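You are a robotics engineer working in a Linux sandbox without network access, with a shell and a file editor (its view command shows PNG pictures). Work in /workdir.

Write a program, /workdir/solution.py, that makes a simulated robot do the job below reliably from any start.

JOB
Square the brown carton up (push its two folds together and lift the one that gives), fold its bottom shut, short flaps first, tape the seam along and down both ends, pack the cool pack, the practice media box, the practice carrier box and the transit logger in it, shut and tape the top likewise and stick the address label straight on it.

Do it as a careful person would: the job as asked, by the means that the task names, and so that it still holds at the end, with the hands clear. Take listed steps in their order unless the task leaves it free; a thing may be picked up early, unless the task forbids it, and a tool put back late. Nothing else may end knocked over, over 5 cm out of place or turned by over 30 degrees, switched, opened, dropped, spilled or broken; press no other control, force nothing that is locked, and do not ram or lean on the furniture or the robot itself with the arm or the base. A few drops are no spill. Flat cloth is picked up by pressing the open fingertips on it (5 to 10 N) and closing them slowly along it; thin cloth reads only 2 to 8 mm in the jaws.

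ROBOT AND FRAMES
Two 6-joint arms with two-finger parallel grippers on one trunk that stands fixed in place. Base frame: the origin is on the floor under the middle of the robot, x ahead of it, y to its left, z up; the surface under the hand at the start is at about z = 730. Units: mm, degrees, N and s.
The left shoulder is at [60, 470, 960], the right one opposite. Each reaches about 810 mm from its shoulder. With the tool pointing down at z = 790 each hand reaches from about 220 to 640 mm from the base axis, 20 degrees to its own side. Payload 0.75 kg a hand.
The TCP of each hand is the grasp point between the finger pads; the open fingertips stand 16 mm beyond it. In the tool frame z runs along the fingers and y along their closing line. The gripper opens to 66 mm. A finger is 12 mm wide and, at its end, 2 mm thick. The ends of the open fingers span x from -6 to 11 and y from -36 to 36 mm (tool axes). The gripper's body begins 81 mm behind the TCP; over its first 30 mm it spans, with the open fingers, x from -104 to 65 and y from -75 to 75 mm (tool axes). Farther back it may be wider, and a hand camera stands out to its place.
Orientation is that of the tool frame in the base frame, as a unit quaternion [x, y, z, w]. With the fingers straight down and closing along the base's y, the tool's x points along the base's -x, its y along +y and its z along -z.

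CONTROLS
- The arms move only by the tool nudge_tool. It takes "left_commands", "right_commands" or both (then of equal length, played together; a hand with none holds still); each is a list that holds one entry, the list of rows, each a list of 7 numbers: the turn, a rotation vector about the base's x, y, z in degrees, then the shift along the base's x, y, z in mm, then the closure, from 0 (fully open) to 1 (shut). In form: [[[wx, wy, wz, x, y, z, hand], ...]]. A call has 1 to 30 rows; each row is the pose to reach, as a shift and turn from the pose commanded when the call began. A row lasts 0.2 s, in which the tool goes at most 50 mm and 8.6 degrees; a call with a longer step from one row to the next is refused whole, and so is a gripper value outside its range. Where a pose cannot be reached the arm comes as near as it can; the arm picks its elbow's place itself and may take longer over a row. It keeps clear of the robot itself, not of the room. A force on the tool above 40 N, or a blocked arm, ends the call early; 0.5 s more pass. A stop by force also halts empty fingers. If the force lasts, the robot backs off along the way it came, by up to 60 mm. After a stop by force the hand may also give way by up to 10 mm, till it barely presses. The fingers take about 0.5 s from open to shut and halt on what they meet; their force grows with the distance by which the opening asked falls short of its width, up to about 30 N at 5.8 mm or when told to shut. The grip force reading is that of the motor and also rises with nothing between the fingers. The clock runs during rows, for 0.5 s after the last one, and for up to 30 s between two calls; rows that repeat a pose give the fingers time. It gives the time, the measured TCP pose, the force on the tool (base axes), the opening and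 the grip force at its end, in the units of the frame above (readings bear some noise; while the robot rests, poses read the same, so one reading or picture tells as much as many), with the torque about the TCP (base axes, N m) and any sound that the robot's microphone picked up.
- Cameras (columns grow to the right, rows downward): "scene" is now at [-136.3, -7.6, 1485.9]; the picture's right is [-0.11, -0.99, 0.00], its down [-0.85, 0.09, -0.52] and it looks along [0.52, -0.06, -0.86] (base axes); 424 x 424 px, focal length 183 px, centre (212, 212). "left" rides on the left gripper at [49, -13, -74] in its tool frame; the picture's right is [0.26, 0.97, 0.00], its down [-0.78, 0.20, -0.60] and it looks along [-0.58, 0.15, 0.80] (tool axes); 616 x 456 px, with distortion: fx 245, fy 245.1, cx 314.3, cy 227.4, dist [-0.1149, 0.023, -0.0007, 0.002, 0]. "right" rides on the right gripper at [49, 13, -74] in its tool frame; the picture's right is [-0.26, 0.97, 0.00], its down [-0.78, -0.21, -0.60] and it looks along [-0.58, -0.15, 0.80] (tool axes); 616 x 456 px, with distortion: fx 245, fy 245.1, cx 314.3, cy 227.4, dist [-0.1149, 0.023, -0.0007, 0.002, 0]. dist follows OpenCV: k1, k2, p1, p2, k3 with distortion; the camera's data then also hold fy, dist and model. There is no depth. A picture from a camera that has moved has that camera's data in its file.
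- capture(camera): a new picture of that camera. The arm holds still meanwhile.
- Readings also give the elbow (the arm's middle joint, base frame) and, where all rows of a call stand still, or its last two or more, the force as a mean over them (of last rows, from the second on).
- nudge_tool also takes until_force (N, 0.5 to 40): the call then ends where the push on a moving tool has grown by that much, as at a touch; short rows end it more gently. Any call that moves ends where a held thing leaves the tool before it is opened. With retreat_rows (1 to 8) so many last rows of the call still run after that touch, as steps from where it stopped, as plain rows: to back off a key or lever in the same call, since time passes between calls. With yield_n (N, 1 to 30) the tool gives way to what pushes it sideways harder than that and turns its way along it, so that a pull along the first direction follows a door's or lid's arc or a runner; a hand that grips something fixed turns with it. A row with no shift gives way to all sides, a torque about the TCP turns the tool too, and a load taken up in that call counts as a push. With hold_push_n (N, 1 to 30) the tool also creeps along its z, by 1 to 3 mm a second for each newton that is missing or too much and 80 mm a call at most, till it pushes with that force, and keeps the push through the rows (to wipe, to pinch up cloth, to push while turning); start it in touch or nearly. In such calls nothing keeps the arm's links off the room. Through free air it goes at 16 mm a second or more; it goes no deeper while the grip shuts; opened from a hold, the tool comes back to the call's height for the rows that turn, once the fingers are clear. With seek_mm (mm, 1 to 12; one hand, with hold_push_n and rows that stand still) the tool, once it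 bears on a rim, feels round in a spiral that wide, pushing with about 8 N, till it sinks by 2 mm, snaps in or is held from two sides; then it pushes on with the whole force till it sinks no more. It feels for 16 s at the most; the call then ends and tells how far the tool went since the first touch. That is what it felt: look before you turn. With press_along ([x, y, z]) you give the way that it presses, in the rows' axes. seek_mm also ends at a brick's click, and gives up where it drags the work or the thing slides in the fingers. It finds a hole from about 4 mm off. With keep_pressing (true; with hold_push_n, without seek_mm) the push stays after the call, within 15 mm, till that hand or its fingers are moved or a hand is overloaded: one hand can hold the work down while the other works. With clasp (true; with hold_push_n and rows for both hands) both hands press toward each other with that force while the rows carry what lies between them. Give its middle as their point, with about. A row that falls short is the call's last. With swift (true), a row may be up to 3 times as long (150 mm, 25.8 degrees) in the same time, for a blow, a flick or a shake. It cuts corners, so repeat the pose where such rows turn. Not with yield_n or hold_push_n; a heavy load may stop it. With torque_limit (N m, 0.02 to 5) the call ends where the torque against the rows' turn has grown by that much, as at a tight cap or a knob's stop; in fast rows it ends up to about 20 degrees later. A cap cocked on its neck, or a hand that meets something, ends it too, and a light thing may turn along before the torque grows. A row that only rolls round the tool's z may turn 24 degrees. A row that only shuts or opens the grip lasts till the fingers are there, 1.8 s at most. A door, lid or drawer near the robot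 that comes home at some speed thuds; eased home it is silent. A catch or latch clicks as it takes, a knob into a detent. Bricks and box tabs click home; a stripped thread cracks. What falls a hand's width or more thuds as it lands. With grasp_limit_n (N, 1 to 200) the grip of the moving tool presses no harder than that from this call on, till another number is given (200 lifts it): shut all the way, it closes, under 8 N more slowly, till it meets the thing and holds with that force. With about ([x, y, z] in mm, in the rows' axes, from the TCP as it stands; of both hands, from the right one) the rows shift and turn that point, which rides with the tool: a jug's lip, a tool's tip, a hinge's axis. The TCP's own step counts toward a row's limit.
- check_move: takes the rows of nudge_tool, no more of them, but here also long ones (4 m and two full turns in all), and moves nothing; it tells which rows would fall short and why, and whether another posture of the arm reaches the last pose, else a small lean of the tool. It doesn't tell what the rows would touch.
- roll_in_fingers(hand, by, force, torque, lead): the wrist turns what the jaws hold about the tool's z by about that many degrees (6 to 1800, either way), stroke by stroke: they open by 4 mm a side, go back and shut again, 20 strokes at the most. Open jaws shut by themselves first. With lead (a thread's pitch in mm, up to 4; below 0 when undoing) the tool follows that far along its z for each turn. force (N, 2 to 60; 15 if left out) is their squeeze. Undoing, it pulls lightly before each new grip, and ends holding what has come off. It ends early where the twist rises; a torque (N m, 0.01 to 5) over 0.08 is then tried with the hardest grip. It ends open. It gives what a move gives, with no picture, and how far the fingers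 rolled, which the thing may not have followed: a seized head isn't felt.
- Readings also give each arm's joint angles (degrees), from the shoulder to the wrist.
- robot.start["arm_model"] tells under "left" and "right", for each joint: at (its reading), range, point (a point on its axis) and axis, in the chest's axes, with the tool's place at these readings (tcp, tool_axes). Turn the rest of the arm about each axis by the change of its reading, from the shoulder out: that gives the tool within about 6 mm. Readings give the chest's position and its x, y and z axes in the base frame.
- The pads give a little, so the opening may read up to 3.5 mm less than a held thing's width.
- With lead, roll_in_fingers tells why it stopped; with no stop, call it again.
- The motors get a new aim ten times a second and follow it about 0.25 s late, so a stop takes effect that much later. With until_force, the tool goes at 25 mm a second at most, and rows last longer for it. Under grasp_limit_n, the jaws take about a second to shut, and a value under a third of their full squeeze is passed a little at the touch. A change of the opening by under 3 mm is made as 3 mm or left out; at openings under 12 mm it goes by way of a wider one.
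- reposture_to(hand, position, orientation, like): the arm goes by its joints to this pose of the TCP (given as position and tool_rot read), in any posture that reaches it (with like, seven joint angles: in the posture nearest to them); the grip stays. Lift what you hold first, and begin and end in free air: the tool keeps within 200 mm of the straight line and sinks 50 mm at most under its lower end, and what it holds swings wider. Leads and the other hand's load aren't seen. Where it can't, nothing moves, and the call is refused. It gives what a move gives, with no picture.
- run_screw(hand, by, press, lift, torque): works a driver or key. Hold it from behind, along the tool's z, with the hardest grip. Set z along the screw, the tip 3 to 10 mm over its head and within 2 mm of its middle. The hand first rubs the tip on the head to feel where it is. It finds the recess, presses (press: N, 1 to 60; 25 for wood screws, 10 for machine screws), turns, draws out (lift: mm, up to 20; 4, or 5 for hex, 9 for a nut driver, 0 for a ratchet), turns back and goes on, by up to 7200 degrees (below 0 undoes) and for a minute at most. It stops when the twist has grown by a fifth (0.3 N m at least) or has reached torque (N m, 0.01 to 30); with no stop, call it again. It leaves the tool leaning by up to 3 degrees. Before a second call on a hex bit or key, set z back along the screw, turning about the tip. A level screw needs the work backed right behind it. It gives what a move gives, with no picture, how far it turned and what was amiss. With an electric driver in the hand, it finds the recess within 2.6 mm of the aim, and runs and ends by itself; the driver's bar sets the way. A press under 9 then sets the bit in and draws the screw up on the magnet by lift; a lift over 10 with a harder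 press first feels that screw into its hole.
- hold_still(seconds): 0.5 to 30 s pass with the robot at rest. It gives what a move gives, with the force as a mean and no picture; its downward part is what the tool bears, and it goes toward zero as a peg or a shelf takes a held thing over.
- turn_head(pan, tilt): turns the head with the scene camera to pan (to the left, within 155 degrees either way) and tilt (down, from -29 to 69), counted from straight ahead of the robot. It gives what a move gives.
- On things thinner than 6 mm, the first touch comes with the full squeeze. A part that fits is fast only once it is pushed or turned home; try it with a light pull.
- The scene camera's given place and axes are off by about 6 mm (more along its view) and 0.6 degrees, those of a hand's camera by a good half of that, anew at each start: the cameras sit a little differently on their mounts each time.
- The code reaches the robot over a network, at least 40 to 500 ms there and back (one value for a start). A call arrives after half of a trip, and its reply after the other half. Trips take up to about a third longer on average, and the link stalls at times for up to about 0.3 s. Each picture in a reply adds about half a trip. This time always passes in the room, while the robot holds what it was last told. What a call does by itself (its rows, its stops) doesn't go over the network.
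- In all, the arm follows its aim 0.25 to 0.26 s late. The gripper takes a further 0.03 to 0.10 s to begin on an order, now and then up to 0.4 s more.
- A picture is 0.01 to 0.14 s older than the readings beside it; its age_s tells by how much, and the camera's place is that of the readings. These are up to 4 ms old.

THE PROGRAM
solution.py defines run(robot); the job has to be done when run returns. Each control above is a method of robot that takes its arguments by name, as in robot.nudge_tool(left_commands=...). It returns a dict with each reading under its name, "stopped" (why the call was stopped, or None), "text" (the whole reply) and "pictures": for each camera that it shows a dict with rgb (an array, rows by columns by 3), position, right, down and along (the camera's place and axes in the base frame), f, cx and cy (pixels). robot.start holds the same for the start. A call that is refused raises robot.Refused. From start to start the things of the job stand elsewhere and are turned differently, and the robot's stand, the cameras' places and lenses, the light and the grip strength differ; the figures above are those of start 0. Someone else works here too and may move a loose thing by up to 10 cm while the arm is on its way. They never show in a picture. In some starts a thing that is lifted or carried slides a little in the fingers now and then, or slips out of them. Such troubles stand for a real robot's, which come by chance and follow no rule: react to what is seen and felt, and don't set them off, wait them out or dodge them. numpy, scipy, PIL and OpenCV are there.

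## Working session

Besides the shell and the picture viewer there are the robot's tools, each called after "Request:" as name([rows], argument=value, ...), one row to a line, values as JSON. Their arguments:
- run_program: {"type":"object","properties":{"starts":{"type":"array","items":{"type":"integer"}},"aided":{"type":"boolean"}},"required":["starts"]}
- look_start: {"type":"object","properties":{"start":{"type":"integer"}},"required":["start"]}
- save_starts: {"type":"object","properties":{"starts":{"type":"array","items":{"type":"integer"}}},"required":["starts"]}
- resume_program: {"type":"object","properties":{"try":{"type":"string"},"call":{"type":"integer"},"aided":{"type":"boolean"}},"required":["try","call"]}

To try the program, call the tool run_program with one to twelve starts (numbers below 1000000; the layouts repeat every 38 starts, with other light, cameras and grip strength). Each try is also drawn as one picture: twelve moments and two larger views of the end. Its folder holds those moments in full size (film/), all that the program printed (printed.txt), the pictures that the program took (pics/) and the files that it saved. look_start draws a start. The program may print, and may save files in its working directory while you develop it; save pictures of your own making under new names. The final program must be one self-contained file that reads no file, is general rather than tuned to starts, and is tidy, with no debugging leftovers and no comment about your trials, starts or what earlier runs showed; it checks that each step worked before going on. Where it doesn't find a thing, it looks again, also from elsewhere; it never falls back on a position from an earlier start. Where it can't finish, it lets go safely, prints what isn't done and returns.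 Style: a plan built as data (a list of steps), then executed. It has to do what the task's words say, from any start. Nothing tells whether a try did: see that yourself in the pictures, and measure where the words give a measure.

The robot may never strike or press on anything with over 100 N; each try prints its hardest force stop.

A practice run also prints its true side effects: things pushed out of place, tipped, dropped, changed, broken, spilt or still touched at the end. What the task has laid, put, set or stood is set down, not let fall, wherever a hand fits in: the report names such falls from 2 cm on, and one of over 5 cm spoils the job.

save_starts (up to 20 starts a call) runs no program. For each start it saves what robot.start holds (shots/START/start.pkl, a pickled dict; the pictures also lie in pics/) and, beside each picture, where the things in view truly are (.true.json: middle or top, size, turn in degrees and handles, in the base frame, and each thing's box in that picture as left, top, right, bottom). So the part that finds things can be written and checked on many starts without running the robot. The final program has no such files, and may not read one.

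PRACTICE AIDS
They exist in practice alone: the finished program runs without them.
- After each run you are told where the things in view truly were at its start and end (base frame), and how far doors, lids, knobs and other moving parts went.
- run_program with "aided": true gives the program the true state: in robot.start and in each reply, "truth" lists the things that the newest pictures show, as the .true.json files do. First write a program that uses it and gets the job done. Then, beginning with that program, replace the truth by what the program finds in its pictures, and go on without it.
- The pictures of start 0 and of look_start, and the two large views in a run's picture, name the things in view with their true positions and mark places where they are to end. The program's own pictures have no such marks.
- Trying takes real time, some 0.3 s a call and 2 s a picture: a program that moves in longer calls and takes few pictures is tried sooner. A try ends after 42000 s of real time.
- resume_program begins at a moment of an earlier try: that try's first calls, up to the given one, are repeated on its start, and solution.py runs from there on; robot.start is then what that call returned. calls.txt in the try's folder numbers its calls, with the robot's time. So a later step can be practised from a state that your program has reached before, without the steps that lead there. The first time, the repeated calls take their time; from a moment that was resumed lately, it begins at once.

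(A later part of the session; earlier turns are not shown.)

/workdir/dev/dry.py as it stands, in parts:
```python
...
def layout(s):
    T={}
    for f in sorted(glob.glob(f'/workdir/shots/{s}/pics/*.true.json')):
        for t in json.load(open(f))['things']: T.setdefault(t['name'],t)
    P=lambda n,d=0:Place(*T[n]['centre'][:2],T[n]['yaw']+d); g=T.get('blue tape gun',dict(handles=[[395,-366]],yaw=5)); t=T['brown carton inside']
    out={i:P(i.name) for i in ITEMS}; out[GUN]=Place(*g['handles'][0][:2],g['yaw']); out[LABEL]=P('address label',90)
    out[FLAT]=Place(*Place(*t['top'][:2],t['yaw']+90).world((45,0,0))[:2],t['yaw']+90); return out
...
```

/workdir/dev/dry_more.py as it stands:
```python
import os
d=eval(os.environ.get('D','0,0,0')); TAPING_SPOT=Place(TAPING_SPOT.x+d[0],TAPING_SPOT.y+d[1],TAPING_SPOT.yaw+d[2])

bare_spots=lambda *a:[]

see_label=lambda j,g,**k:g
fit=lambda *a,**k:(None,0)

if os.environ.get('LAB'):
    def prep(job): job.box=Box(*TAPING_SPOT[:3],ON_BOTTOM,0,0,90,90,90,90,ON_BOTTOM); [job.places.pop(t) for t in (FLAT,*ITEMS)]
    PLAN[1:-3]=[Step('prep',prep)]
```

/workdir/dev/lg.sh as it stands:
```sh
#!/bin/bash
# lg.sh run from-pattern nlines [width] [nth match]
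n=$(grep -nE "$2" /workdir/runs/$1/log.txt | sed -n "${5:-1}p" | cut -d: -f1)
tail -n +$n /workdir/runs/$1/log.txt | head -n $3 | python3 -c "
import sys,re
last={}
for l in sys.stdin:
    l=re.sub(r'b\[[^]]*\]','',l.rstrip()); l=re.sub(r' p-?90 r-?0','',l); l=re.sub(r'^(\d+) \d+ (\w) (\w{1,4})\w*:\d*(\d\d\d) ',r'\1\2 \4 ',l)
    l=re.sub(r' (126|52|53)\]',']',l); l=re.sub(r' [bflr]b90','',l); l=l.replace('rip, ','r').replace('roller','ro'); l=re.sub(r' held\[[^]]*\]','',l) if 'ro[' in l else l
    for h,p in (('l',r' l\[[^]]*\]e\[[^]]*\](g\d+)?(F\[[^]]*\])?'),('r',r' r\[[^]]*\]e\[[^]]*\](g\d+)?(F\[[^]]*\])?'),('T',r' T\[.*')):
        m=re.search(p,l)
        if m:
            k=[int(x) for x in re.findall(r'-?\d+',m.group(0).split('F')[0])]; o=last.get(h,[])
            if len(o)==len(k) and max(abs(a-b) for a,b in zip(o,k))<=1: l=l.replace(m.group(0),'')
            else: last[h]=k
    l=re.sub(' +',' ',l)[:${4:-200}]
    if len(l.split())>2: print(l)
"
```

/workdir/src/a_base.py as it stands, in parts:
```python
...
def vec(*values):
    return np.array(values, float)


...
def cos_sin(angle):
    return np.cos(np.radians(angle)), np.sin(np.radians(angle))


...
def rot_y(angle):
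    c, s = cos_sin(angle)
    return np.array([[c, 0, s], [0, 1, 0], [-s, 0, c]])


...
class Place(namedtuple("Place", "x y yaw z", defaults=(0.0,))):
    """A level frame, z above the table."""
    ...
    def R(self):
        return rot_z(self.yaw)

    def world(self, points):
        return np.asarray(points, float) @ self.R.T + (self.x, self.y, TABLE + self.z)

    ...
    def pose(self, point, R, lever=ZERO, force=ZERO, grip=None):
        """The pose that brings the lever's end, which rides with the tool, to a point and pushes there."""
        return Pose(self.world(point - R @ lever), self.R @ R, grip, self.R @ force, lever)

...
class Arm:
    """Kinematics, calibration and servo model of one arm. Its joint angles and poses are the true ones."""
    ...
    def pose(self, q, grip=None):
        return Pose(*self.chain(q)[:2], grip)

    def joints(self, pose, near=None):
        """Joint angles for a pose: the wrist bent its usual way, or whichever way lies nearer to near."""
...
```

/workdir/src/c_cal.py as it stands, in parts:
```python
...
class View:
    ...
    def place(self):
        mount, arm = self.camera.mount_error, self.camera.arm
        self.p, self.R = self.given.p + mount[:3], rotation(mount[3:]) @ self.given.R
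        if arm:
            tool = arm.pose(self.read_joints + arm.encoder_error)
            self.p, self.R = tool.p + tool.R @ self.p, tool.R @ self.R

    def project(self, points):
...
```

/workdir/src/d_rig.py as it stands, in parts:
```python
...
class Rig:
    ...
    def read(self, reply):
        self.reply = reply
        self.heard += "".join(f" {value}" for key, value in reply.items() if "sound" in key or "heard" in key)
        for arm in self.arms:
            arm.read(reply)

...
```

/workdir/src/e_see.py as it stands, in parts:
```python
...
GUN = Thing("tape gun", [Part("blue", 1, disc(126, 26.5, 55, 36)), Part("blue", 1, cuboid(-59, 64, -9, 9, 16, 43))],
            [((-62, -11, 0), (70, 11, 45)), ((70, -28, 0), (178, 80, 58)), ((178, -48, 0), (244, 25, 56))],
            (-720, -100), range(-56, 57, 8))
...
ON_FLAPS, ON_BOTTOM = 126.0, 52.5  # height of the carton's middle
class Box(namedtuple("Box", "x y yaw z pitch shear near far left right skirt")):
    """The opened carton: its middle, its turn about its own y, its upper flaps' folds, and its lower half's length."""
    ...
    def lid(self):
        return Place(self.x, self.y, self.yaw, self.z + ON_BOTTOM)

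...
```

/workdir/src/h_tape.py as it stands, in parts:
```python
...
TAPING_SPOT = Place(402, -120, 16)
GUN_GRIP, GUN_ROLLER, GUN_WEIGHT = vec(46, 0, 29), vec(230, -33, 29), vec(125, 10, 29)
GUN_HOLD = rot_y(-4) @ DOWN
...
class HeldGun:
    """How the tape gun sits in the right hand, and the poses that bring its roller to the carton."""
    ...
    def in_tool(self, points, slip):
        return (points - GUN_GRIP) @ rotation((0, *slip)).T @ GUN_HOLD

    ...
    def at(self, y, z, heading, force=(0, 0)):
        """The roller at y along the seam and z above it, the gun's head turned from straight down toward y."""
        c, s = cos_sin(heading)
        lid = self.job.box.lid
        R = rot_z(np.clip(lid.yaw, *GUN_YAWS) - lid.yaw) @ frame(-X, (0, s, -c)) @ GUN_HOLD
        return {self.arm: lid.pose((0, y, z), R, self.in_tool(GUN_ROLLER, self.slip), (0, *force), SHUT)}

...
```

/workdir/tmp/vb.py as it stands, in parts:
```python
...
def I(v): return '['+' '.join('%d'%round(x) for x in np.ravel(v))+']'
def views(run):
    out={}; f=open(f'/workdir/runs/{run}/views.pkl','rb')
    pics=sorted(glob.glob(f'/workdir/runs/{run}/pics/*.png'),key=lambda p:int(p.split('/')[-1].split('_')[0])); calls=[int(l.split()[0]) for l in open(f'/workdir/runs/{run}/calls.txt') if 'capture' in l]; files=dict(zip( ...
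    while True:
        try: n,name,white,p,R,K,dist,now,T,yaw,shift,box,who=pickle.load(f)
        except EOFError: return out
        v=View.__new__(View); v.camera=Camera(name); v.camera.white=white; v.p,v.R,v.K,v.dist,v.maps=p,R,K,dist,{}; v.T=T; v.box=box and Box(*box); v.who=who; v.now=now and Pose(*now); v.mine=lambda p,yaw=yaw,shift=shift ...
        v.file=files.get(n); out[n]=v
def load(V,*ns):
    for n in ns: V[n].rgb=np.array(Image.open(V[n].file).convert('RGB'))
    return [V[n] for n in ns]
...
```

```bash
cd /workdir && for s in 2 6 8; do echo "=== $s"; dev/lg.sh 095_start$s "^frame" 75 230; done
```

```text
=== 2
frame 0.9340008510585963 [-0.9 -3.4 0. ] flat carton[465 -101 14][-1 -1] tape gun[360 -443 -6][3 0] dress label[417 -610 -12][-1 1] cool pack[312 235 -23][-1 2] e media box[291 388 323][0 1] carrier box[468 140 300][1 -2] nsit log
== 1 square the carton up call 26 clock 42 11:41:05
27t 022 l[468 140 85]e[0 0 0]g54 r[359 -468 252]e[0 0 0]
 find practice carrier box [466 143 301] T[467 142 -59 13 0]
30m 022 l[465 142 43]e[-2 -1 1]g54
 find practice carrier box [466 143 300]
33s 022 l[466 144 42]e[0 1 0]g54
34m 022 l[468 144 10]e[1 1 0]g54
 find practice carrier box [466 143 301]
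37m 024 l[467 145 9]e[1 2 -1]g39
38m 030 l[468 145 83]e[2 2 -2]g39
39t 070 l[432 352 76]e[2 2 1]g39
40m 043 l[431 353 24]e[1 3 0]g39 T[485 -173 14 6] p-0 r-0 s-88 held[431 351 46 29 1]
43s 044 l[429 350 24]e[-1 0 0]g39
44m 045 l[431 351 11]e[1 1 1]g39 T[485 -173 14 6] p-0 r-0 s-88 held[431 349 46 15 1]
46m 048 l[431 350 9]e[1 0 -1]g54 T[485 -173 14 6] p-0 r-0 s-88
48m 049 l[431 350 86]e[1 0 1]g54 
50t 022 l[313 235 83]e[1 0 0]
 find cool pack [312 235 -23] T[313 233 -23 12 0]
53m 022 l[311 235 39]e[-1 0 -1]
 find cool pack [313 235 -23]
56m 022 l[311 236 7]e[-2 1 -1]
 find cool pack [313 235 -23]
59s 022 l[313 234 8]e[1 -1 0]
60m 024 l[314 234 8]e[1 -1 0]g54
61m 030 l[315 234 85]e[2 -1 2]g54
62t 070 l[552 322 76]e[2 2 3]g54
63m 043 l[553 322 24]e[3 2 2]g54 T[485 -173 14 6] p-0 r-0 s-88 held[552 320 45 29 0]
66s 044 l[551 319 22]e[1 -1 0]g54
67m 045 l[551 319 8]e[1 -1 0]g54 T[485 -173 14 6] p-0 r-0 s-88 held[550 317 44 12 0]
69m 048 l[553 319 8]e[3 -1 0] T[485 -173 14 6] p-0 r-0 s-88
71m 049 l[549 321 80]e[-1 1 -3] 
74t 022 l[578 157 86]e[3 -4 4]g54
 find transit logger [572 165 224] T[573 164 -136 9 0]
77m 022 l[575 160 38]e[0 -2 0]g54
 find transit logger [572 165 224]
81s 022 l[573 164 35]e[-2 2 -3]g54
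82m 022 l[575 163 11]e[1 0 5]g54
 find transit logger [572 165 224]
86s 022 l[576 164 7]e[2 1 1]g54
87m 024 l[573 162 6]e[-2 -1 0]g42
88m 030 l[573 162 77]e[-2 0 -4]g42
90t 070 l[450 245 69]e[0 0 -2]g42
91m 043 l[449 245 19]e[-1 0 -1]g42 T[485 -173 14 6] p-0 r-0 s-88 held[449 242 90 22 12]
93m 045 l[448 246 5]e[-2 1 -1]g40 T[485 -173 14 6] p-0 r-0 s-88 held[448 243 90 10 4]
95m 048 l[448 246 3]e[-2 1 -3]g54 T[485 -173 14 6] p-0 r-0 s-88
97m 049 l[448 246 78]e[-2 1 -3]g54 
99t 147 l[-29 77 86]e[-1 -1 1] r[-35 -129 83]e[0 1 -2]
 find flat carton [463 -98 15] T[467 -100 14 2 0]
103m 151 l[-29 78 29]e[-3 0 1] r[-35 -129 28]e[0 1 0]
104m 152 l[-29 80 13]e[-3 2 3]F[-7 13 21] r[-36 -131 14]e[-1 -1 4]F[-5 -4 23]
105m 153 l[-61 152 13]e[2 0 3] r[-117 -51 15]e[8 -4 5]
106m 154 l[-61 154 81]e[2 2 -4] r[-125 -47 84]e[0 0 -1]
 find flat carton [390 -42 0] T[393 -45 -1 2 0]
110t 147 l[0 79 85]e[0 1 0] r[-1 -130 84]e[-1 0 -1]
 find flat carton [390 -43 0]
114t 170 l[-1 127 82]e[-1 1 -3] r[-1 -280 84]e[-1 0 -1]
 find flat carton [392 -45 -1]
118m 170 l[0 125 21]e[0 -1 -1] r[0 -280 21]e[0 0 -1]
 find flat carton [390 -42 -1]
121s 170 l[2 122 21]e[0 -1 -1] r[1 -283 21]e[0 0 -1]
122m 173 l[-2 127 2]e[-2 1 2] r[-1 -281 1]e[-1 -1 4]F[-8 -5 24]
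123m 177 l[-2 127 2]e[-2 0 0] r[-1 -275 2]e[-1 -13 1]F[-14 -14 19]
125m 186 r[4 -261 23]e[4 13 3]
126m 187 r[1 -254 73]e[1 12 4]
127m 208 r[3 -250 89]e[3 -7 -1]
 STOP 128 stopped in row 13 (right hand): the arm was blocked (hand on something outside); the commanded pose is now the measured one
!! stopped in row 13 (right hand): the arm was blocked (hand on something outside)
129m 757 l[406 107 3]e[0 0 0] r[424 -257 137]e[2 0 0]
130m 758 l[403 118 33]e[-3 0 0] r[426 -252 171]e[4 2 1]
131m 759 l[403 144 122]e[-3 1 -1] r[426 -277 256]e[3 2 2]
=== 6
frame -0.03974028801838515 [-2.5 0. 0. ] flat carton[352 -46 19][0 -1] tape gun[348 -396 7][2 1] dress label[285 -542 -6][-1 1] cool pack[337 166 175][-1 2] e media box[367 317 -1][0 -1] carrier box[464 160 265][-1 -1] nsit logger
== 1 square the carton up call 26 clock 41 11:41:31
27t 022 l[366 317 90]e[-2 -1 -1] r[348 -477 247]e[0 0 0]
 find practice media box [369 317 -1] T[368 318 -1 19 0]
30m 022 l[367 317 47]e[-1 0 -1]
 find practice media box [368 317 -1]
33m 022 l[367 318 14]e[-1 0 -2]
 find practice media box [367 317 -2]
37m 024 l[368 318 16]e[0 1 0]g53
38m 030 l[369 317 92]e[1 0 1]g53
39t 070 l[391 350 81]e[1 0 0]g53
40m 043 l[390 351 31]e[0 1 1]g53 T[377 -116 20 6] p0 r0 s-88 held[391 351 0 34 0]
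42m 045 l[390 351 16]e[0 1 0]g53 T[377 -116 20 6] p0 r0 s-88 held[390 352 0 20 0]
44m 048 l[389 351 15]e[-1 1 -1] T[377 -116 20 6] p0 r0 s-88
46m 049 l[390 351 92]e[0 1 1] 
48t 022 l[463 160 86]e[-1 0 1]g54
 find practice carrier box [465 161 265] T[465 161 -95 13 0]
51m 022 l[464 160 43]e[-1 -1 1]g54
 find practice carrier box [464 159 265]
54m 022 l[462 161 9]e[-3 2 -1]g54
 find practice carrier box [465 160 265]
58s 022 l[465 159 11]e[1 -1 1]g54
59m 024 l[465 160 12]e[1 0 2]g39
60m 030 l[465 159 87]e[1 0 2]g39
61t 070 l[571 246 78]e[1 1 3]g39
62m 043 l[572 246 27]e[2 1 3]g39 T[377 -116 20 6] p0 r0 s-88 held[571 246 45 28 0]
65s 044 l[569 245 22]e[-1 0 -2]g39
66m 045 l[569 246 12]e[-1 1 2]g39 T[377 -116 20 6] p0 r0 s-88 held[569 246 45 13 1]
68m 048 l[569 246 6]e[-1 1 -4]g54 T[377 -116 20 6] p0 r0 s-88
70m 049 l[569 246 79]e[-1 1 -6]g54 
73t 022 l[336 166 80]e[-1 0 -3]
 find cool pack [339 165 176] T[338 164 -5 12 0]
76m 022 l[336 165 38]e[-2 0 -2]
 find cool pack [338 165 176]
79s 022 l[338 165 39]e[0 1 -1]
80m 022 l[339 165 8]e[1 0 0]
 find cool pack [338 165 176]
83m 024 l[338 166 7]e[0 1 -1]g54
84m 030 l[338 165 83]e[1 0 0]g54
86t 070 l[451 246 74]e[1 1 1]g54
87m 043 l[450 246 22]e[0 1 0]g54 T[377 -116 20 6] p0 r0 s-88 held[451 247 -90 27 1]
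89m 045 l[450 246 8]e[0 1 0]g54 T[377 -116 20 6] p0 r0 s-88 held[451 247 -90 13 1]
91m 048 l[450 246 7]e[0 1 -1] T[377 -116 20 6] p0 r0 s-88
93m 049 l[451 247 82]e[1 2 -1] 
95t 147 l[32 78 86]e[0 0 1] r[-1 -129 86]e[1 1 1]
 find flat carton [350 -44 20] T[351 -45 20 2 0]
99m 151 l[33 77 29]e[0 -1 1] r[0 -130 28]e[1 0 0]
100m 152 l[32 81 9]e[-1 3 -1] r[-3 -130 13]e[-1 0 3]F[-3 -5 22]
101m 153 l[117 102 9]e[3 2 -1] r[15 -88 13]e[4 -3 3]
102m 154 l[113 100 83]e[-1 0 -2] r[12 -87 84]e[0 -2 -1]
 find flat carton [391 9 2] T[393 9 2 2 0]
106t 147 l[1 78 83]e[0 0 -2] r[-4 -131 86]e[-1 -1 1]
 find flat carton [389 9 2]
110t 170 l[-1 126 83]e[-1 0 -2] r[1 -280 84]e[1 0 -1]
 find flat carton [390 9 2]
114m 170 l[-2 127 22]e[-2 1 0] r[0 -281 23]e[0 -1 1]
 find flat carton [392 9 2]
118s 170 l[-1 127 21]e[1 0 -1] r[-2 -281 22]e[1 -1 0]
119m 173 l[-1 126 1]e[-1 0 1]F[-13 10 22] r[1 -280 0]e[1 0 3]
120m 177 r[-1 -267 0]e[-1 -3 0]
121m 183 r[1 -265 0]e[1 -3 0]
 STOP 122 stopped in row 3 (left hand): the force on the tool passed its limit at 48 N (the readings are from after the stop); the commanded pose is now the measured one
!! stopped in row 3 (left hand): the force on the tool passed its limit at 48 N
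123m 757 l[390 135 2]e[4 0 2] r[406 -254 2]e[4 0 2]
124m 758 l[387 144 34]e[2 -1 2] r[405 -252 36]e[2 1 3]
125m 759 l[390 169 125]e[4 -1 4] r[405 -277]e[2 1 3]
126t 763 l[358 365 255]e[3 0 4] r[356 -475 253]e[2 -1 3]
=== 8
frame 0.48473673815433943 [1.4 1.5 0. ] flat carton[295 34 8][3 -3] tape gun[350 -355 0][3 -5] dress label[273 -509 -19][-1 -5] cool pack[430 390 191][5 -6] e media box[256 444 134][-3 6] carrier box[333 263 222][-11 19] nsit logg
== 1 square the carton up call 26 clock 46 11:41:12
27t 022 l[334 263 83]e[0 0 -2]g54 r[362 -473 251]e[0 0 0]
 find practice carrier box [331 261 222] T[344 243 42 13 0]
30m 022 l[331 261 42]e[0 0 0]g54
33m 022 l[333 263 85]e[0 0 0]g54
34t 022 l[415 258 272]e[0 2 -1]
 find practice carrier box [331 260 222]
37t 022 l[331 259 86]e[0 -1 1]g54
 find practice carrier box [330 260 222]
40m 022 l[330 258 41]e[0 -2 -1]g54
43m 022 l[330 259 85]e[-1 -2 0]g54
44t 022 l[415 257 273]e[0 1 -1]
 find practice carrier box [330 261 222]
47t 022 l[331 261 86]e[1 0 1]g54
 find practice carrier box [330 261 222]
50m 022 l[330 261 41]e[0 0 -1]g54
53m 022 l[331 261 84]e[0 -1 -1]g54
54t 022 l[414 258 273]e[-1 1 0]
 find practice carrier box [330 261 222]
57t 022 l[331 261 86]e[1 0 1]g54
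 find practice carrier box [330 261 221]
60m 022 l[329 260 42]e[-1 -1 0]g54
63m 022 l[330 260 83]e[-1 -1 -2]g54
64t 022 l[415 257 274]e[0 1 0]
 find practice carrier box [330 261 222]
67t 022 l[331 261 84]e[1 0 -1]g54
 find practice carrier box [330 261 222]
70m 022 l[329 260 42]e[-1 -1 0]g54
73m 022 l[328 260 86]e[-2 -1 1]g54
74t 022 l[415 256 274]e[0 0 0]
 find practice carrier box [330 261 222]
!! things keep moving
78m 758 l[415 253 306]e[0 1 0] r[360 -461 281]e[0 0 0]
79m 759 l[416 279 306]e[1 1 0] r[360 -485 283]e[0 0 2]
80t 763 l[357 365 253]e[2 0 2] r[355 -473 249]e[1 0 -1]
```

```bash
cd /workdir && for s in 0 3 9 2 6; do echo "=== $s"; grep "buckle:11[78][3-9]\|square_up:" runs/095_start$s/log.txt | sed 's/^[0-9]* [0-9]* //; s/buckle:1//; s/square_up:1//' | cut -c1-150; done; cat dev/x_buckle.py | head -40
```

```text
=== 0
m 173 l[-4 128 2]e[-4 2 2]F[-10 7 22] r[2 -282 0]e[2 -2 3]  
m 177 l[-5 129 2]e[-5 0 0]F[-8 8 20] r[3 -271 1]e[3 -10 1]  
m 183 l[-4 128 2]e[-4 0 0]F[-6 10 26] r[4 -264 1]e[4 -5 0]  
m 186 l[-3 128 2]e[-3 0 0]F[-6 18 17] r[3 -258 21]e[3 5 3]  
m 187 l[-3 128 2]e[-3 0 0] r[0 -239 76]e[0 16 7]  
m 208 l[0 132 3]e[0 3 1] r[3 -236 90]e[3 -4 1]  
m 209 l[0 133 3]e[0 5 1] r[4 -134 143]e[4 -4 2]  
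s 210 l[0 133 3]e[0 5 1] r[1 -130 143]e[1 0 1]  
m 214 l[388 171 3]e[-4 0 1] r[351 -42 150]e[-7 1 -4]  
s 215 l[388 171 3]e[-4 0 1] r[359 -44 154]e[1 0 0]  
m 216 l[388 171 3]e[-4 0 1] r[360 -43 146]e[2 1 0]  
m 217 l[392 353 202]e[0 2 0] r[360 -42 145]e[2 1 0]  
m 219 l[392 354 202]e[0 3 0] r[362 84 106]e[2 1 9]  
m 221 l[392 354 202]e[0 3 0] r[362 -106 189]e[2 3 4]  
=== 3
m 173 l[-4 128 1]e[-4 2 1]F[-7 8 20] r[2 -280 0]e[2 0 3]  
m 177 l[-3 128 1]e[-3 0 0] r[-1 -261 0]e[-1 1 0]  
m 183 l[-3 128 1]e[-3 0 0]F[-7 13 25] r[0 -261 0]e[0 -1 0]  
m 186 l[-3 128 1]e[-3 0 0] r[5 -259 20]e[5 1 2]  
m 187 l[-3 128 1]e[-3 0 0] r[3 -239 74]e[3 12 7]  
m 208 l[-3 128 1]e[-3 0 0] r[3 -234 89]e[3 -5 0]  
m 209 l[-3 127 1]e[-3 0 0] r[3 -129 144]e[3 -3 3]  
s 210 l[-3 127 1]e[-3 0 0] r[3 -126 143]e[3 1 2]b[9 9 2 0 4 7]  
m 214 l[390 111 1]e[-3 0 0] r[357 -99 147]e[-5 0 -6]b[9 9 2 0 4 7]  
s 215 l[390 111 1]e[-3 0 0] r[361 -102 151]e[0 -3 -2]  
m 216 l[390 111 1]e[-3 0 0] r[359 -100 146]e[-3 0 1]  
m 217 l[391 291 200]e[-1 0 -1] r[359 -99 145]e[-3 1 0]  
m 219 l[390 291 201]e[-1 0 -1] r[359 29 106]e[1 3 10]  
m 221 l[390 291 201]e[-1 0 0] r[357 -166 186]e[-3 0 1]  
=== 9
m 173 l[-2 128 2]e[-2 2 2]F[-8 8 24] r[-1 -283 0]e[-1 -3 3]  
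m 177 l[-2 128 2]e[-2 0 0] r[2 -268 0]e[2 -6 0]  
m 183 l[-2 128 2]e[-2 0 0]F[-8 13 28] r[2 -264 0]e[2 -4 0]F[-10 -19 16]  
m 186 l[-1 128 2]e[-1 0 0]F[-6 17 16] r[3 -260 20]e[3 3 3]  
m 187 l[-1 128 2]e[-1 0 0]F[-4 12 18] r[1 -242 73]e[1 13 5]  
m 208 l[-1 128 3]e[-1 0 1] r[3 -237 89]e[3 -5 0]  
m 209 l[-1 129 2]e[-1 1 1] r[4 -132 143]e[4 -3 2]  
s 210 l[-1 129 2]e[-1 1 1] r[1 -128 143]e[1 2 2]b[5 1 10 3 -7 -4]  
m 214 l[397 149 2]e[-1 1 1] r[354 -67 147]e[-4 -2 -6]b[5 1 10 3 -7 -4]  
s 215 l[397 149 2]e[-1 1 1] r[357 -64 153]e[-1 1 0]  
m 216 l[397 149 2]e[-1 1 1] r[358 -63 145]e[0 1 0]  
m 217 l[402 329 202]e[0 1 0] r[358 -64 144]e[0 1 -1]  
m 219 l[403 329 203]e[0 1 1] r[362 63 102]e[1 3 7]  
m 221 l[403 329 203]e[0 1 1] r[353 -128 184]e[-3 2 0]  
=== 2
m 173 l[-2 127 2]e[-2 1 2] r[-1 -281 1]e[-1 -1 4]F[-8 -5 24]  
m 177 l[-2 127 2]e[-2 0 0] r[-1 -275 2]e[-1 -13 1]F[-14 -14 19]  
m 183 l[-1 127 2]e[-1 0 0]F[-3 12 30] r[0 -275 2]e[0 -14 1]F[-17 -21 28]  
m 186 l[-2 126 2]e[-2 -1 0]F[-5 18 16] r[4 -261 23]e[4 13 3]  
m 187 l[-2 126 2]e[-2 -1 0] r[1 -254 73]e[1 12 4]  
m 208 l[-2 127 3]e[-2 0 1] r[3 -250 89]e[3 -7 -1]  
=== 6
m 173 l[-1 126 1]e[-1 0 1]F[-13 10 22] r[1 -280 0]e[1 0 3]  
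m 177 l[-2 127 1]e[-2 0 0]F[-8 9 20] r[-1 -267 0]e[-1 -3 0]  
m 183 l[-1 126 0]e[-1 0 0]F[-10 14 30] r[1 -265 0]e[1 -3 0]  
def theta():
    SPY.T={}; SPY.capture(camera='scene'); th=[180-t['now'] if 'back' in n else t['now'] for n,t in SPY.T.items() if n.endswith('wall')]; return th[0] if th else -1
def trial(job,ll,rl,rz,lz=12,h=18):
    rig,(left,right)=job.rig,job.rig.arms
    def hands(flat,a,b,fa=ZERO,fb=ZERO): return {left:flat.tip(a,sideways(left,ll),fa),right:flat.tip(b,sideways(right,rl),fb)}
    def tips(): return [flat.local(arm.now.tip)*(0,1,1) for arm in rig.arms]
    def leans(): return [round(-a.side*bearing(*(flat.R.T@a.now.R[:,2])[1:]*(1,-1)),1) for a in rig.arms]
    flat=job.find(FLAT,left)
    rig.move(hands(flat,(0,126,30),(0,-282,30)),speed=35)
    rig.move(hands(flat,(0,126,3),(0,-282,18)),speed=12)
    back=np.clip(flat.y-job.flat_spot.y,0,6)
    rig.move(hands(flat,(0,118-back,2),(0,-282,10)),hands(flat,(0,118-back,0),(0,-282,-3),(0,0,-7)),speed=5)
    pin,heel=tips(); fz=-5 if rz<0 else 0; heel[2]+=max(rz,0)
    rig.move(hands(flat,pin,heel+Z,(0,0,-8)),hands(flat,pin,(0,pin[1]-392,heel[2]),(0,-2,-8),(0,1,fz*.3)),speed=5)
    heel[1]=pin[1]-388
    rig.move(hands(flat,pin,heel,(0,-4,-9),(0,8,fz)),speed=4)
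    out=[ll,rl,rz,'|',*[t[1:] for t in tips()],'|']
    for lift,F in ((h,7),(h,10),(h,13),(h,16),(h,19),(h,22)):
        rig.move(hands(flat,pin,heel+(0,lift**2/600,lift),(0,-.7*F,-lz),(0,F,0)),speed=4)
        th=theta(); out.append(th)
        if th>5: break
    out+=['|',*[t[1:] for t in tips()],leans(),I(left.wrench[:3]),I(right.wrench[:3]),true_box(SPY.T).split()[-2:-1]]
    with open('trials.txt','a') as f: print(*out,file=f)
    rig.move(hands(flat,pin,heel+Z*4,(0,0,-5)),hands(flat,pin+(0,5,15),heel+(0,-12,15)),speed=9)
    if th>2.1:
        rig.move(hands(flat,(0,110,80),(0,-282,30)),hands(flat,(0,-45,80),(0,-282,30)),speed=35)
        rig.move(hands(flat,(0,-55,10),(0,-282,30),(0,0,-3)),speed=14)
        rig.move(hands(flat,(0,-55,50),(0,-282,30)),hands(flat,(0,126,60),(0,-282,30)),speed=35)
def trials(job):
    job.flat_spot=job.flat_spot._replace(y=job.flat_spot.y+15); slide_flat(job); rig=job.rig; flat=job.places[FLAT]
    start=lambda:job.travel({rig.left:flat.tip((0,128,85),sideways(rig.left,18)),rig.right:flat.tip((0,-280,85),sideways(rig.right,0))})
    start()
    for t in [(22,0,-1),(22,0,-1),(22,0,-1,18),(26,13,5),(26,13,7),(26,13,3),(28,6,7,12,55),(22,-14,-1),(22,0,2)]:
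        try: trial(job,*t)
        except Trouble as e:
            with open('trials.txt','a') as f: print(t,e,file=f)
            let_go(job); start()
PLAN[1]=Step('trials',trials)
```

```bash
cd /workdir
cat > tmp/h3.py <<'E'
exec(open('/workdir/tmp/vb.py').read())
ims=[]
for run,ns in (('095_start3',(231,232,249)),('095_start0',(202,203,219))):
    V=views(run); row=[]
    for v in load(V,*ns):
        if v.camera.name=='scene':
            h=90; x,y=v.project(v.box.lid.world([(0,-100,100)]))[0]; row.append(cv2.warpAffine(v.rgb,np.float32([[228/h,0,228-x*228/h],[0,228/h,228-y*228/h]]),(456,456),flags=cv2.INTER_CUBIC))
        else: row.append(v.rgb[::-1,::-1])
    ims.append(np.hstack(row))
Image.fromarray(np.vstack(ims)).save('/workdir/tmp/m.png')
E
python3 tmp/h3.py
```

```text
(no output)
```

View /workdir/tmp/m.png

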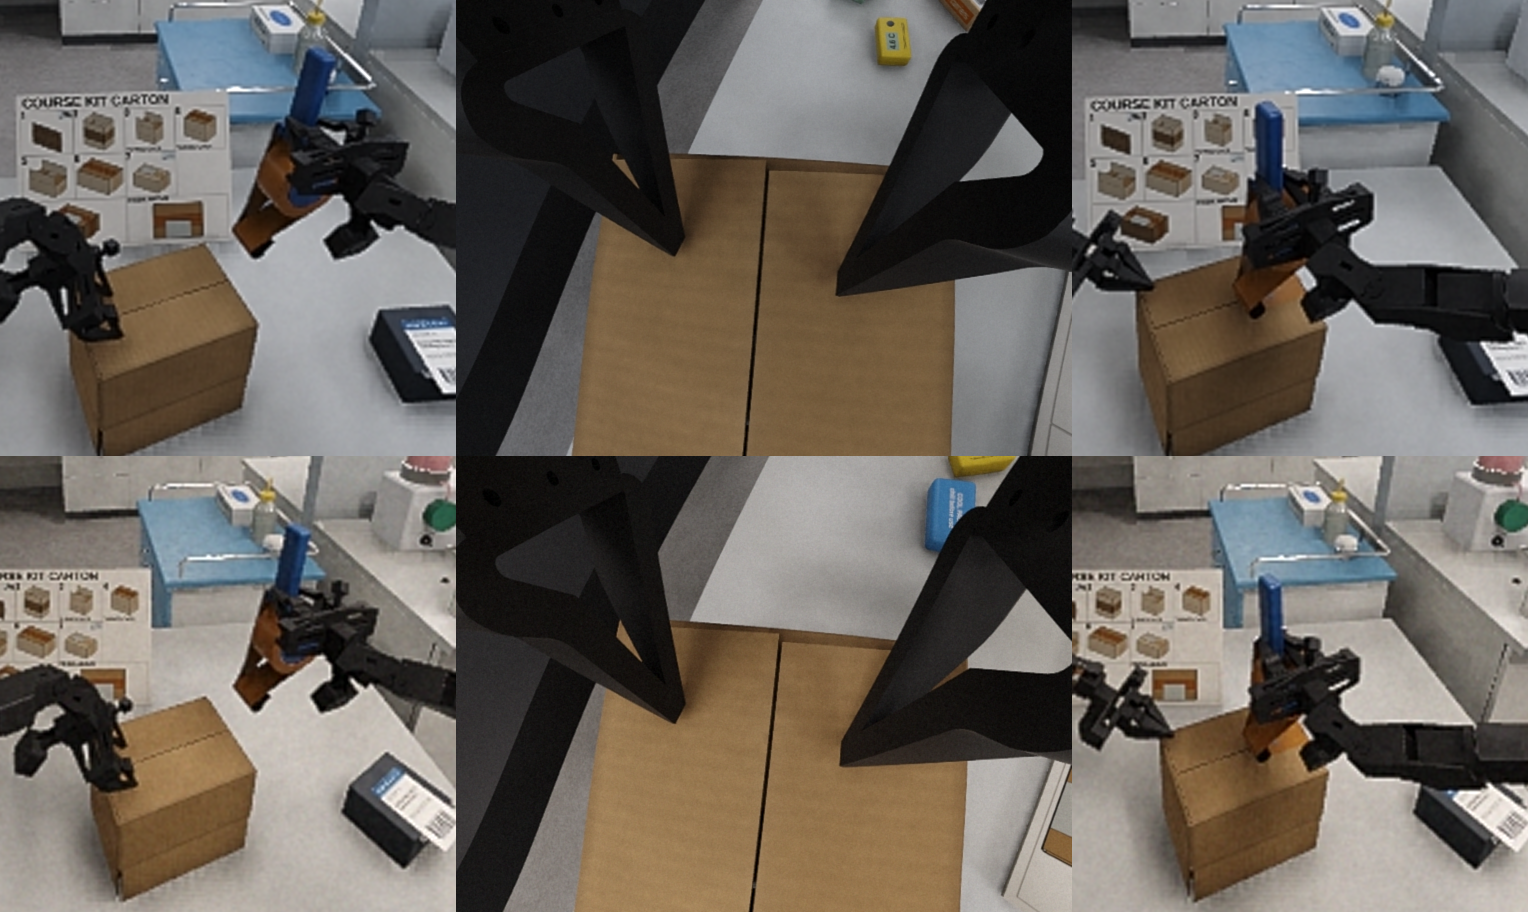

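```bash
cd /workdir && cat dev/dry.py && cat > tmp/h4.py <<'E'
exec(open('/workdir/tmp/vb.py').read())
import json
V=views('095_start3'); print(V[231].T.get('blue tape gun'))
arm=Arm('right')
for s in range(20):
    T={t['name']:t for t in json.load(open(glob.glob(f'shots/{s}/pics/*scene.true.json')[0]))}
    t=T['blue tape gun']; place=Place(*t['handles'][0][:2],t['yaw']); out=[]
    for p,back,up in ((0,0,0),(55,0,10),(55,60,10),(55,60,110),(65,90,10)):
        c,n=cos_sin(p); pose=place.pose(vec(46-back,0,29*c+198*n+up),rot_y(p)@GUN_HOLD); out.append(I(arm.joints(pose)[[1,2,3,4,5]]))
    print(s,I(place[:3]),*out)
E
python3 tmp/h4.py
```

```text
import inspect as INS
import glob,sys,json,collections
for f in sorted(glob.glob('/workdir/src/[a-z]_*.py')): exec(compile(open(f).read().replace('lifted)[1] < 14','lifted)[1] < -13'),f,'exec'))
np.set_printoptions(precision=1,suppress=True,linewidth=200)
def layout(s):
    T={}
    for f in sorted(glob.glob(f'/workdir/shots/{s}/pics/*.true.json')):
        for t in json.load(open(f))['things']: T.setdefault(t['name'],t)
    P=lambda n,d=0:Place(*T[n]['centre'][:2],T[n]['yaw']+d); g=T.get('blue tape gun',dict(handles=[[395,-366]],yaw=5)); t=T['brown carton inside']
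    out={i:P(i.name) for i in ITEMS}; out[GUN]=Place(*g['handles'][0][:2],g['yaw']); out[LABEL]=P('address label',90)
    out[FLAT]=Place(*Place(*t['top'][:2],t['yaw']+90).world((45,0,0))[:2],t['yaw']+90); return out
class Dry(Rig):
    def __init__(s):
        s.left,s.right=s.arms=Arm('left'),Arm('right'); s.heard='rip '*30+'snap'
        for a in s.arms:
            a.q=a.joints(camera_at(a,*np.array(LOOKOUTS[a.name][0]),Y*a.side)); a.now=a.pose(a.q,0); a.start_afresh(0); a.aim=a.q; a.gap=66
    def play(s,track,**k):
        st=[f for f in INS.stack(0)[1:] if '/src/' in f.filename and f.filename[13]>'e' and f.function not in('travel','approach','park','<lambda>')][0]; line=f'{st.function}:{st.lineno}'
        CLOCK[0]+=len(track)*.2+.9
        for row in track:
            pts={a:a.surface(a.pose(a.q,a.now.grip)) for a in s.arms}
            for a,(aim,(q,pose)) in row.items():
                def note(k,v,lim):
                    if v<lim: e=W[line,a.name[0],k]; e[START]=min(e.get(START,999),round(v))
                note('margin',min(a.margin(q),a.margin(aim)),3); note('step',-abs(q-a.q).max(),-16); note('q5',q[4],10)
                a.q=q; a.now=a.pose(q,pose.grip); P=pts[a]=a.surface(a.now); n=len(hand_points(0)); body=P[60:n]
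                note('plate',STAND_PLATE.gap(P[:n]),24); note('table',TABLE_TOP.gap(body),10); note('leaflet',LEAFLET_ZONE.gap(P),0)
                for t,p in JOB.places.items():
                    if t is not FLAT and not (pose.grip==1 and st.function in('pick','take_gun') and not len(a.carried)): note(t.name.split()[-2],min(b.gap(P) for b in t.blocks(p)),3)
                if JOB.box and st.function not in('stand_up','turn_over','slide_box','square_up','fold_short_flaps','fold_far_flap') or JOB.box and 'travel' in [f.function for f in INS.stack(0)[1:3]]:
                    F=JOB.box.faces(); g=np.linspace(0,1,14)[:,None,None]; E=np.concatenate([(F[:,0]*(1-g)+F[:,1]*g)*(1-h)+(F[:,3]*(1-g)+F[:,2]*g)*h for h in np.linspace(0,1,7)]).reshape(-1,3)
                    from scipy.spatial import cKDTree
                    note('box',cKDTree(JOB.box.middle.world(E)).query(P if 'travel' in [f.function for f in INS.stack(0)[1:3]] else body)[0].min(),7)
            note('hands',np.linalg.norm(pts[s.left][::3,None]-pts[s.right][:n:3],axis=2).min(),28)
cmd=Arm.command
Arm.command=lambda s,q,pose:(cmd(s,q,pose)[0],(q,pose))
Job.find=lambda s,t,*a,**k:s.places[t]
def see(s,**k):
    if INS.stack(0)[1].function=='spread_flaps': s.box=s.box._replace(near=-15,far=-15)
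    return s.box
Job.see_box=see
Dry.look=lambda s,*a:[]
Box.fitted=lambda s,*a,**k:(JOB.box,1)
HeldGun.measure=check_hold=lambda *a:None
Rig=lambda robot:Dry()
W=collections.defaultdict(dict)
try: exec(open('/workdir/dev/dry_more.py').read())
except FileNotFoundError: pass
for START in eval(sys.argv[1]):
    JOB=job=Job(None); job.places=layout(START); CLOCK=[0]; choose_spots(job)
    try:
        for step in eval('PLAN['+(sys.argv[2] if len(sys.argv)>2 else '1:')+']'): step.action(job,*step.arguments)
    except Trouble as t: print(START,step.name,t)
    print(START,round(CLOCK[0]),end='; ')
print()
for k,v in W.items(): print(*k,' '.join('%d:%d'%e for e in sorted(v.items(),key=lambda e:e[1])[:4]),'n%d'%len(v))
{'name': 'blue tape gun', 'centre': [469.0, -303.0, 1103.0], 'size': [307.0, 125.0, 58.0], 'yaw': 58.0, 'tilt': 94, 'foot_top_z': [945.0, 1261.0], 'handles': [[460.0, -293.0, 1197.0]]}Traceback (most recent call last):
  File "/workdir/tmp/h4.py", line 6, in <module>
    T={t['name']:t for t in json.load(open(glob.glob(f'shots/{s}/pics/*scene.true.json')[0]))}
       ~^^^^^^^^
TypeError: string indices must be integers, not 'str'
```

```bash
cd /workdir && cat dev/dry_more.py && cat > tmp/h4.py <<'E'
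exec(open('/workdir/tmp/vb.py').read())
import json
src=open('dev/dry.py').read(); exec(src[src.index('def layout'):src.index('class Dry')])
arm=Arm('right')
for s in range(20):
    place=layout(s)[GUN]; out=[]
    for p,back,up in ((0,0,0),(55,0,10),(55,60,10),(55,60,110),(65,90,10)):
        c,n=cos_sin(p); pose=place.pose(vec(46-back,0,29*c+198*n+up),rot_y(p)@GUN_HOLD); out.append(I(arm.joints(pose)[[1,2,3,4,5]]))
    print(s,I(place[:3]),*out)
E
python3 tmp/h4.py
```

```text
import os
d=eval(os.environ.get('D','0,0,0')); TAPING_SPOT=Place(TAPING_SPOT.x+d[0],TAPING_SPOT.y+d[1],TAPING_SPOT.yaw+d[2])

bare_spots=lambda *a:[]

see_label=lambda j,g,**k:g
fit=lambda *a,**k:(None,0)

if os.environ.get('LAB'):
    def prep(job): job.box=Box(*TAPING_SPOT[:3],ON_BOTTOM,0,0,90,90,90,90,ON_BOTTOM); [job.places.pop(t) for t in (FLAT,*ITEMS)]
    PLAN[1:-3]=[Step('prep',prep)]
0 [395 -366 5] [29 113 -1 34 12] [47 58 7 125 9] [34 81 7 115 9] [28 72 9 130 11] [34 85 9 121 9]
1 [344 -377 20] [23 125 0 28 -2] [36 78 -1 117 -1] [26 96 -1 109 -1] [18 87 -1 125 -1] [26 100 -1 115 -1]
2 [351 -446 -7] [22 127 -2 27 12] [35 81 6 115 7] [25 98 6 108 7] [17 90 7 124 9] [25 102 8 114 7]
3 [355 -424 10] [23 125 0 28 -1] [36 78 -1 117 -1] [26 96 -1 109 -1] [18 87 -1 125 -1] [26 100 -1 115 -1]
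4 [361 -451 0] [23 124 0 28 4] [37 77 2 117 2] [26 95 2 109 2] [19 87 2 125 3] [26 99 2 116 2]
5 [348 -356 3] [24 123 -2 29 19] [37 76 10 117 12] [27 94 10 109 12] [19 86 12 125 15] [27 98 13 115 12]
6 [349 -396 8] [23 125 -1 28 6] [36 78 3 117 4] [26 96 4 109 4] [18 88 4 125 5] [26 100 4 115 4]
7 [368 -396 2] [25 121 -1 30 12] [39 72 6 119 8] [29 91 7 111 7] [21 83 8 126 10] [29 95 8 117 8]
8 [343 -355 1] [24 124 -3 29 21] [36 78 11 116 13] [26 96 12 108 13] [18 87 13 124 17] [26 99 14 114 13]
9 [395 -420 24] [27 116 2 33 -16] [43 64 -9 122 -11] [32 85 -9 113 -11] [25 76 -11 128 -14] [32 89 -11 119 -11]
10 [357 -390 2] [24 123 -2 29 13] [37 76 7 117 8] [27 94 7 109 8] [20 86 9 125 11] [27 98 9 116 8]
11 [355 -374 10] [24 123 -1 29 8] [38 74 4 118 5] [28 93 5 110 5] [20 84 5 126 7] [28 97 6 116 5]
12 [395 -366 5] [29 113 -1 34 12] [47 58 7 125 9] [34 81 7 115 9] [28 72 9 130 11] [34 85 9 121 9]
13 [305 -374 10] [19 133 -2 24 12] [30 90 5 111 6] [20 106 6 105 6] [12 97 7 122 8] [21 109 7 111 6]
14 [348 -450 10] [22 127 1 27 -6] [34 81 -3 115 -4] [24 99 -3 108 -4] [16 90 -4 124 -5] [24 102 -4 114 -4]
15 [355 -424 10] [23 125 0 28 -1] [36 78 -1 117 -1] [26 96 -1 109 -1] [18 87 -1 125 -1] [26 100 -1 115 -1]
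16 [305 -474 10] [17 137 2 22 -11] [27 95 -5 109 -5] [18 110 -6 103 -6] [8 102 -6 120 -8] [18 113 -7 109 -6]
17 [399 -449 5] [28 116 0 33 -1] [45 62 -1 124 -1] [33 84 -1 114 -1] [26 75 -1 130 -1] [33 88 -1 120 -1]
18 [358 -327 -6] [26 119 -4 32 32] [39 73 17 116 20] [29 91 18 108 20] [22 82 21 123 26] [29 95 22 114 21]
19 [337 -410 14] [21 129 0 26 -2] [34 83 -1 115 -1] [24 100 -1 107 -1] [16 92 -1 124 -1] [24 104 -1 114 -1]
```

```bash
cd /workdir && cat > tmp/h4.py <<'E'
exec(open('/workdir/tmp/vb.py').read())
import json
src=open('dev/dry.py').read(); exec(src[src.index('def layout'):src.index('class Dry')])
arm=Arm('right')
class J: pass
job=J(); job.rig=J(); job.rig.right=arm
for zz in (ON_FLAPS,ON_BOTTOM):
  job.box=Box(*TAPING_SPOT[:3],zz,0,0,90,90,90,90,zz); gun=HeldGun(job); q1=arm.joints(gun.at(-145,55,3)[arm]); print(I(q1))
  for s in (0,9,16,18):
    place=layout(s)[GUN]; p,back,up=58,65,50
    c,n=cos_sin(p); q0=arm.joints(place.pose(vec(46-back,0,29*c+198*n+up),rot_y(p)@GUN_HOLD))
    P=[arm.pose(q) for q in np.linspace(q0,q1,8)]
    print(s,I(q0),I([-100*x.R[2,2] for x in P]),*[I(x.p+x.R@gun.in_tool(GUN_ROLLER,(0,0))-Z*730) for x in P])
E
python3 tmp/h4.py
```

```text
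[29 -21 131 -139 21 -35]
0 [14 32 78 8 123 10] [59 76 76 59 35 13 2 7] [476 -392 77] [543 -436 112] [605 -443 176] [640 -408 246] [635 -343 295] [590 -278 307] [518 -244 281] [442 -259 233]
9 [13 29 82 -10 121 -12] [59 67 62 45 24 7 1 7] [480 -418 77] [542 -451 115] [596 -449 174] [626 -412 234] [621 -353 277] [580 -293 291] [515 -256 273] [442 -259 233]
16 [3 14 108 -6 112 -6] [59 70 66 52 32 14 5 7] [388 -493 77] [458 -524 105] [526 -514 155] [571 -464 209] [580 -390 250] [553 -317 267] [500 -269 258] [442 -259 233]
18 [16 26 88 20 116 23] [59 81 84 69 44 20 5 7] [433 -368 77] [509 -417 105] [580 -427 168] [622 -391 240] [618 -325 291] [573 -263 303] [506 -235 277] [442 -259 233]
[29 -13 140 -157 35 -16]
0 [14 32 78 8 123 10] [59 70 64 45 21 2 -3 7] [476 -392 77] [529 -460 104] [588 -486 161] [631 -458 222] [640 -390 261] [604 -311 260] [531 -259 221] [442 -259 160]
9 [13 29 82 -10 121 -12] [59 61 50 30 10 -3 -5 7] [480 -418 77] [532 -474 109] [585 -489 161] [622 -458 214] [628 -393 246] [594 -320 246] [527 -268 213] [442 -259 160]
16 [3 14 108 -6 112 -6] [59 63 55 38 18 4 0 7] [388 -493 77] [443 -545 99] [508 -553 143] [561 -511 188] [582 -434 218] [563 -348 222] [510 -283 200] [442 -259 160]
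18 [16 26 88 20 116 23] [59 76 74 56 31 9 0 7] [433 -368 77] [494 -442 98] [561 -471 152] [610 -444 213] [621 -376 253] [588 -299 253] [519 -253 216] [442 -259 160]
```

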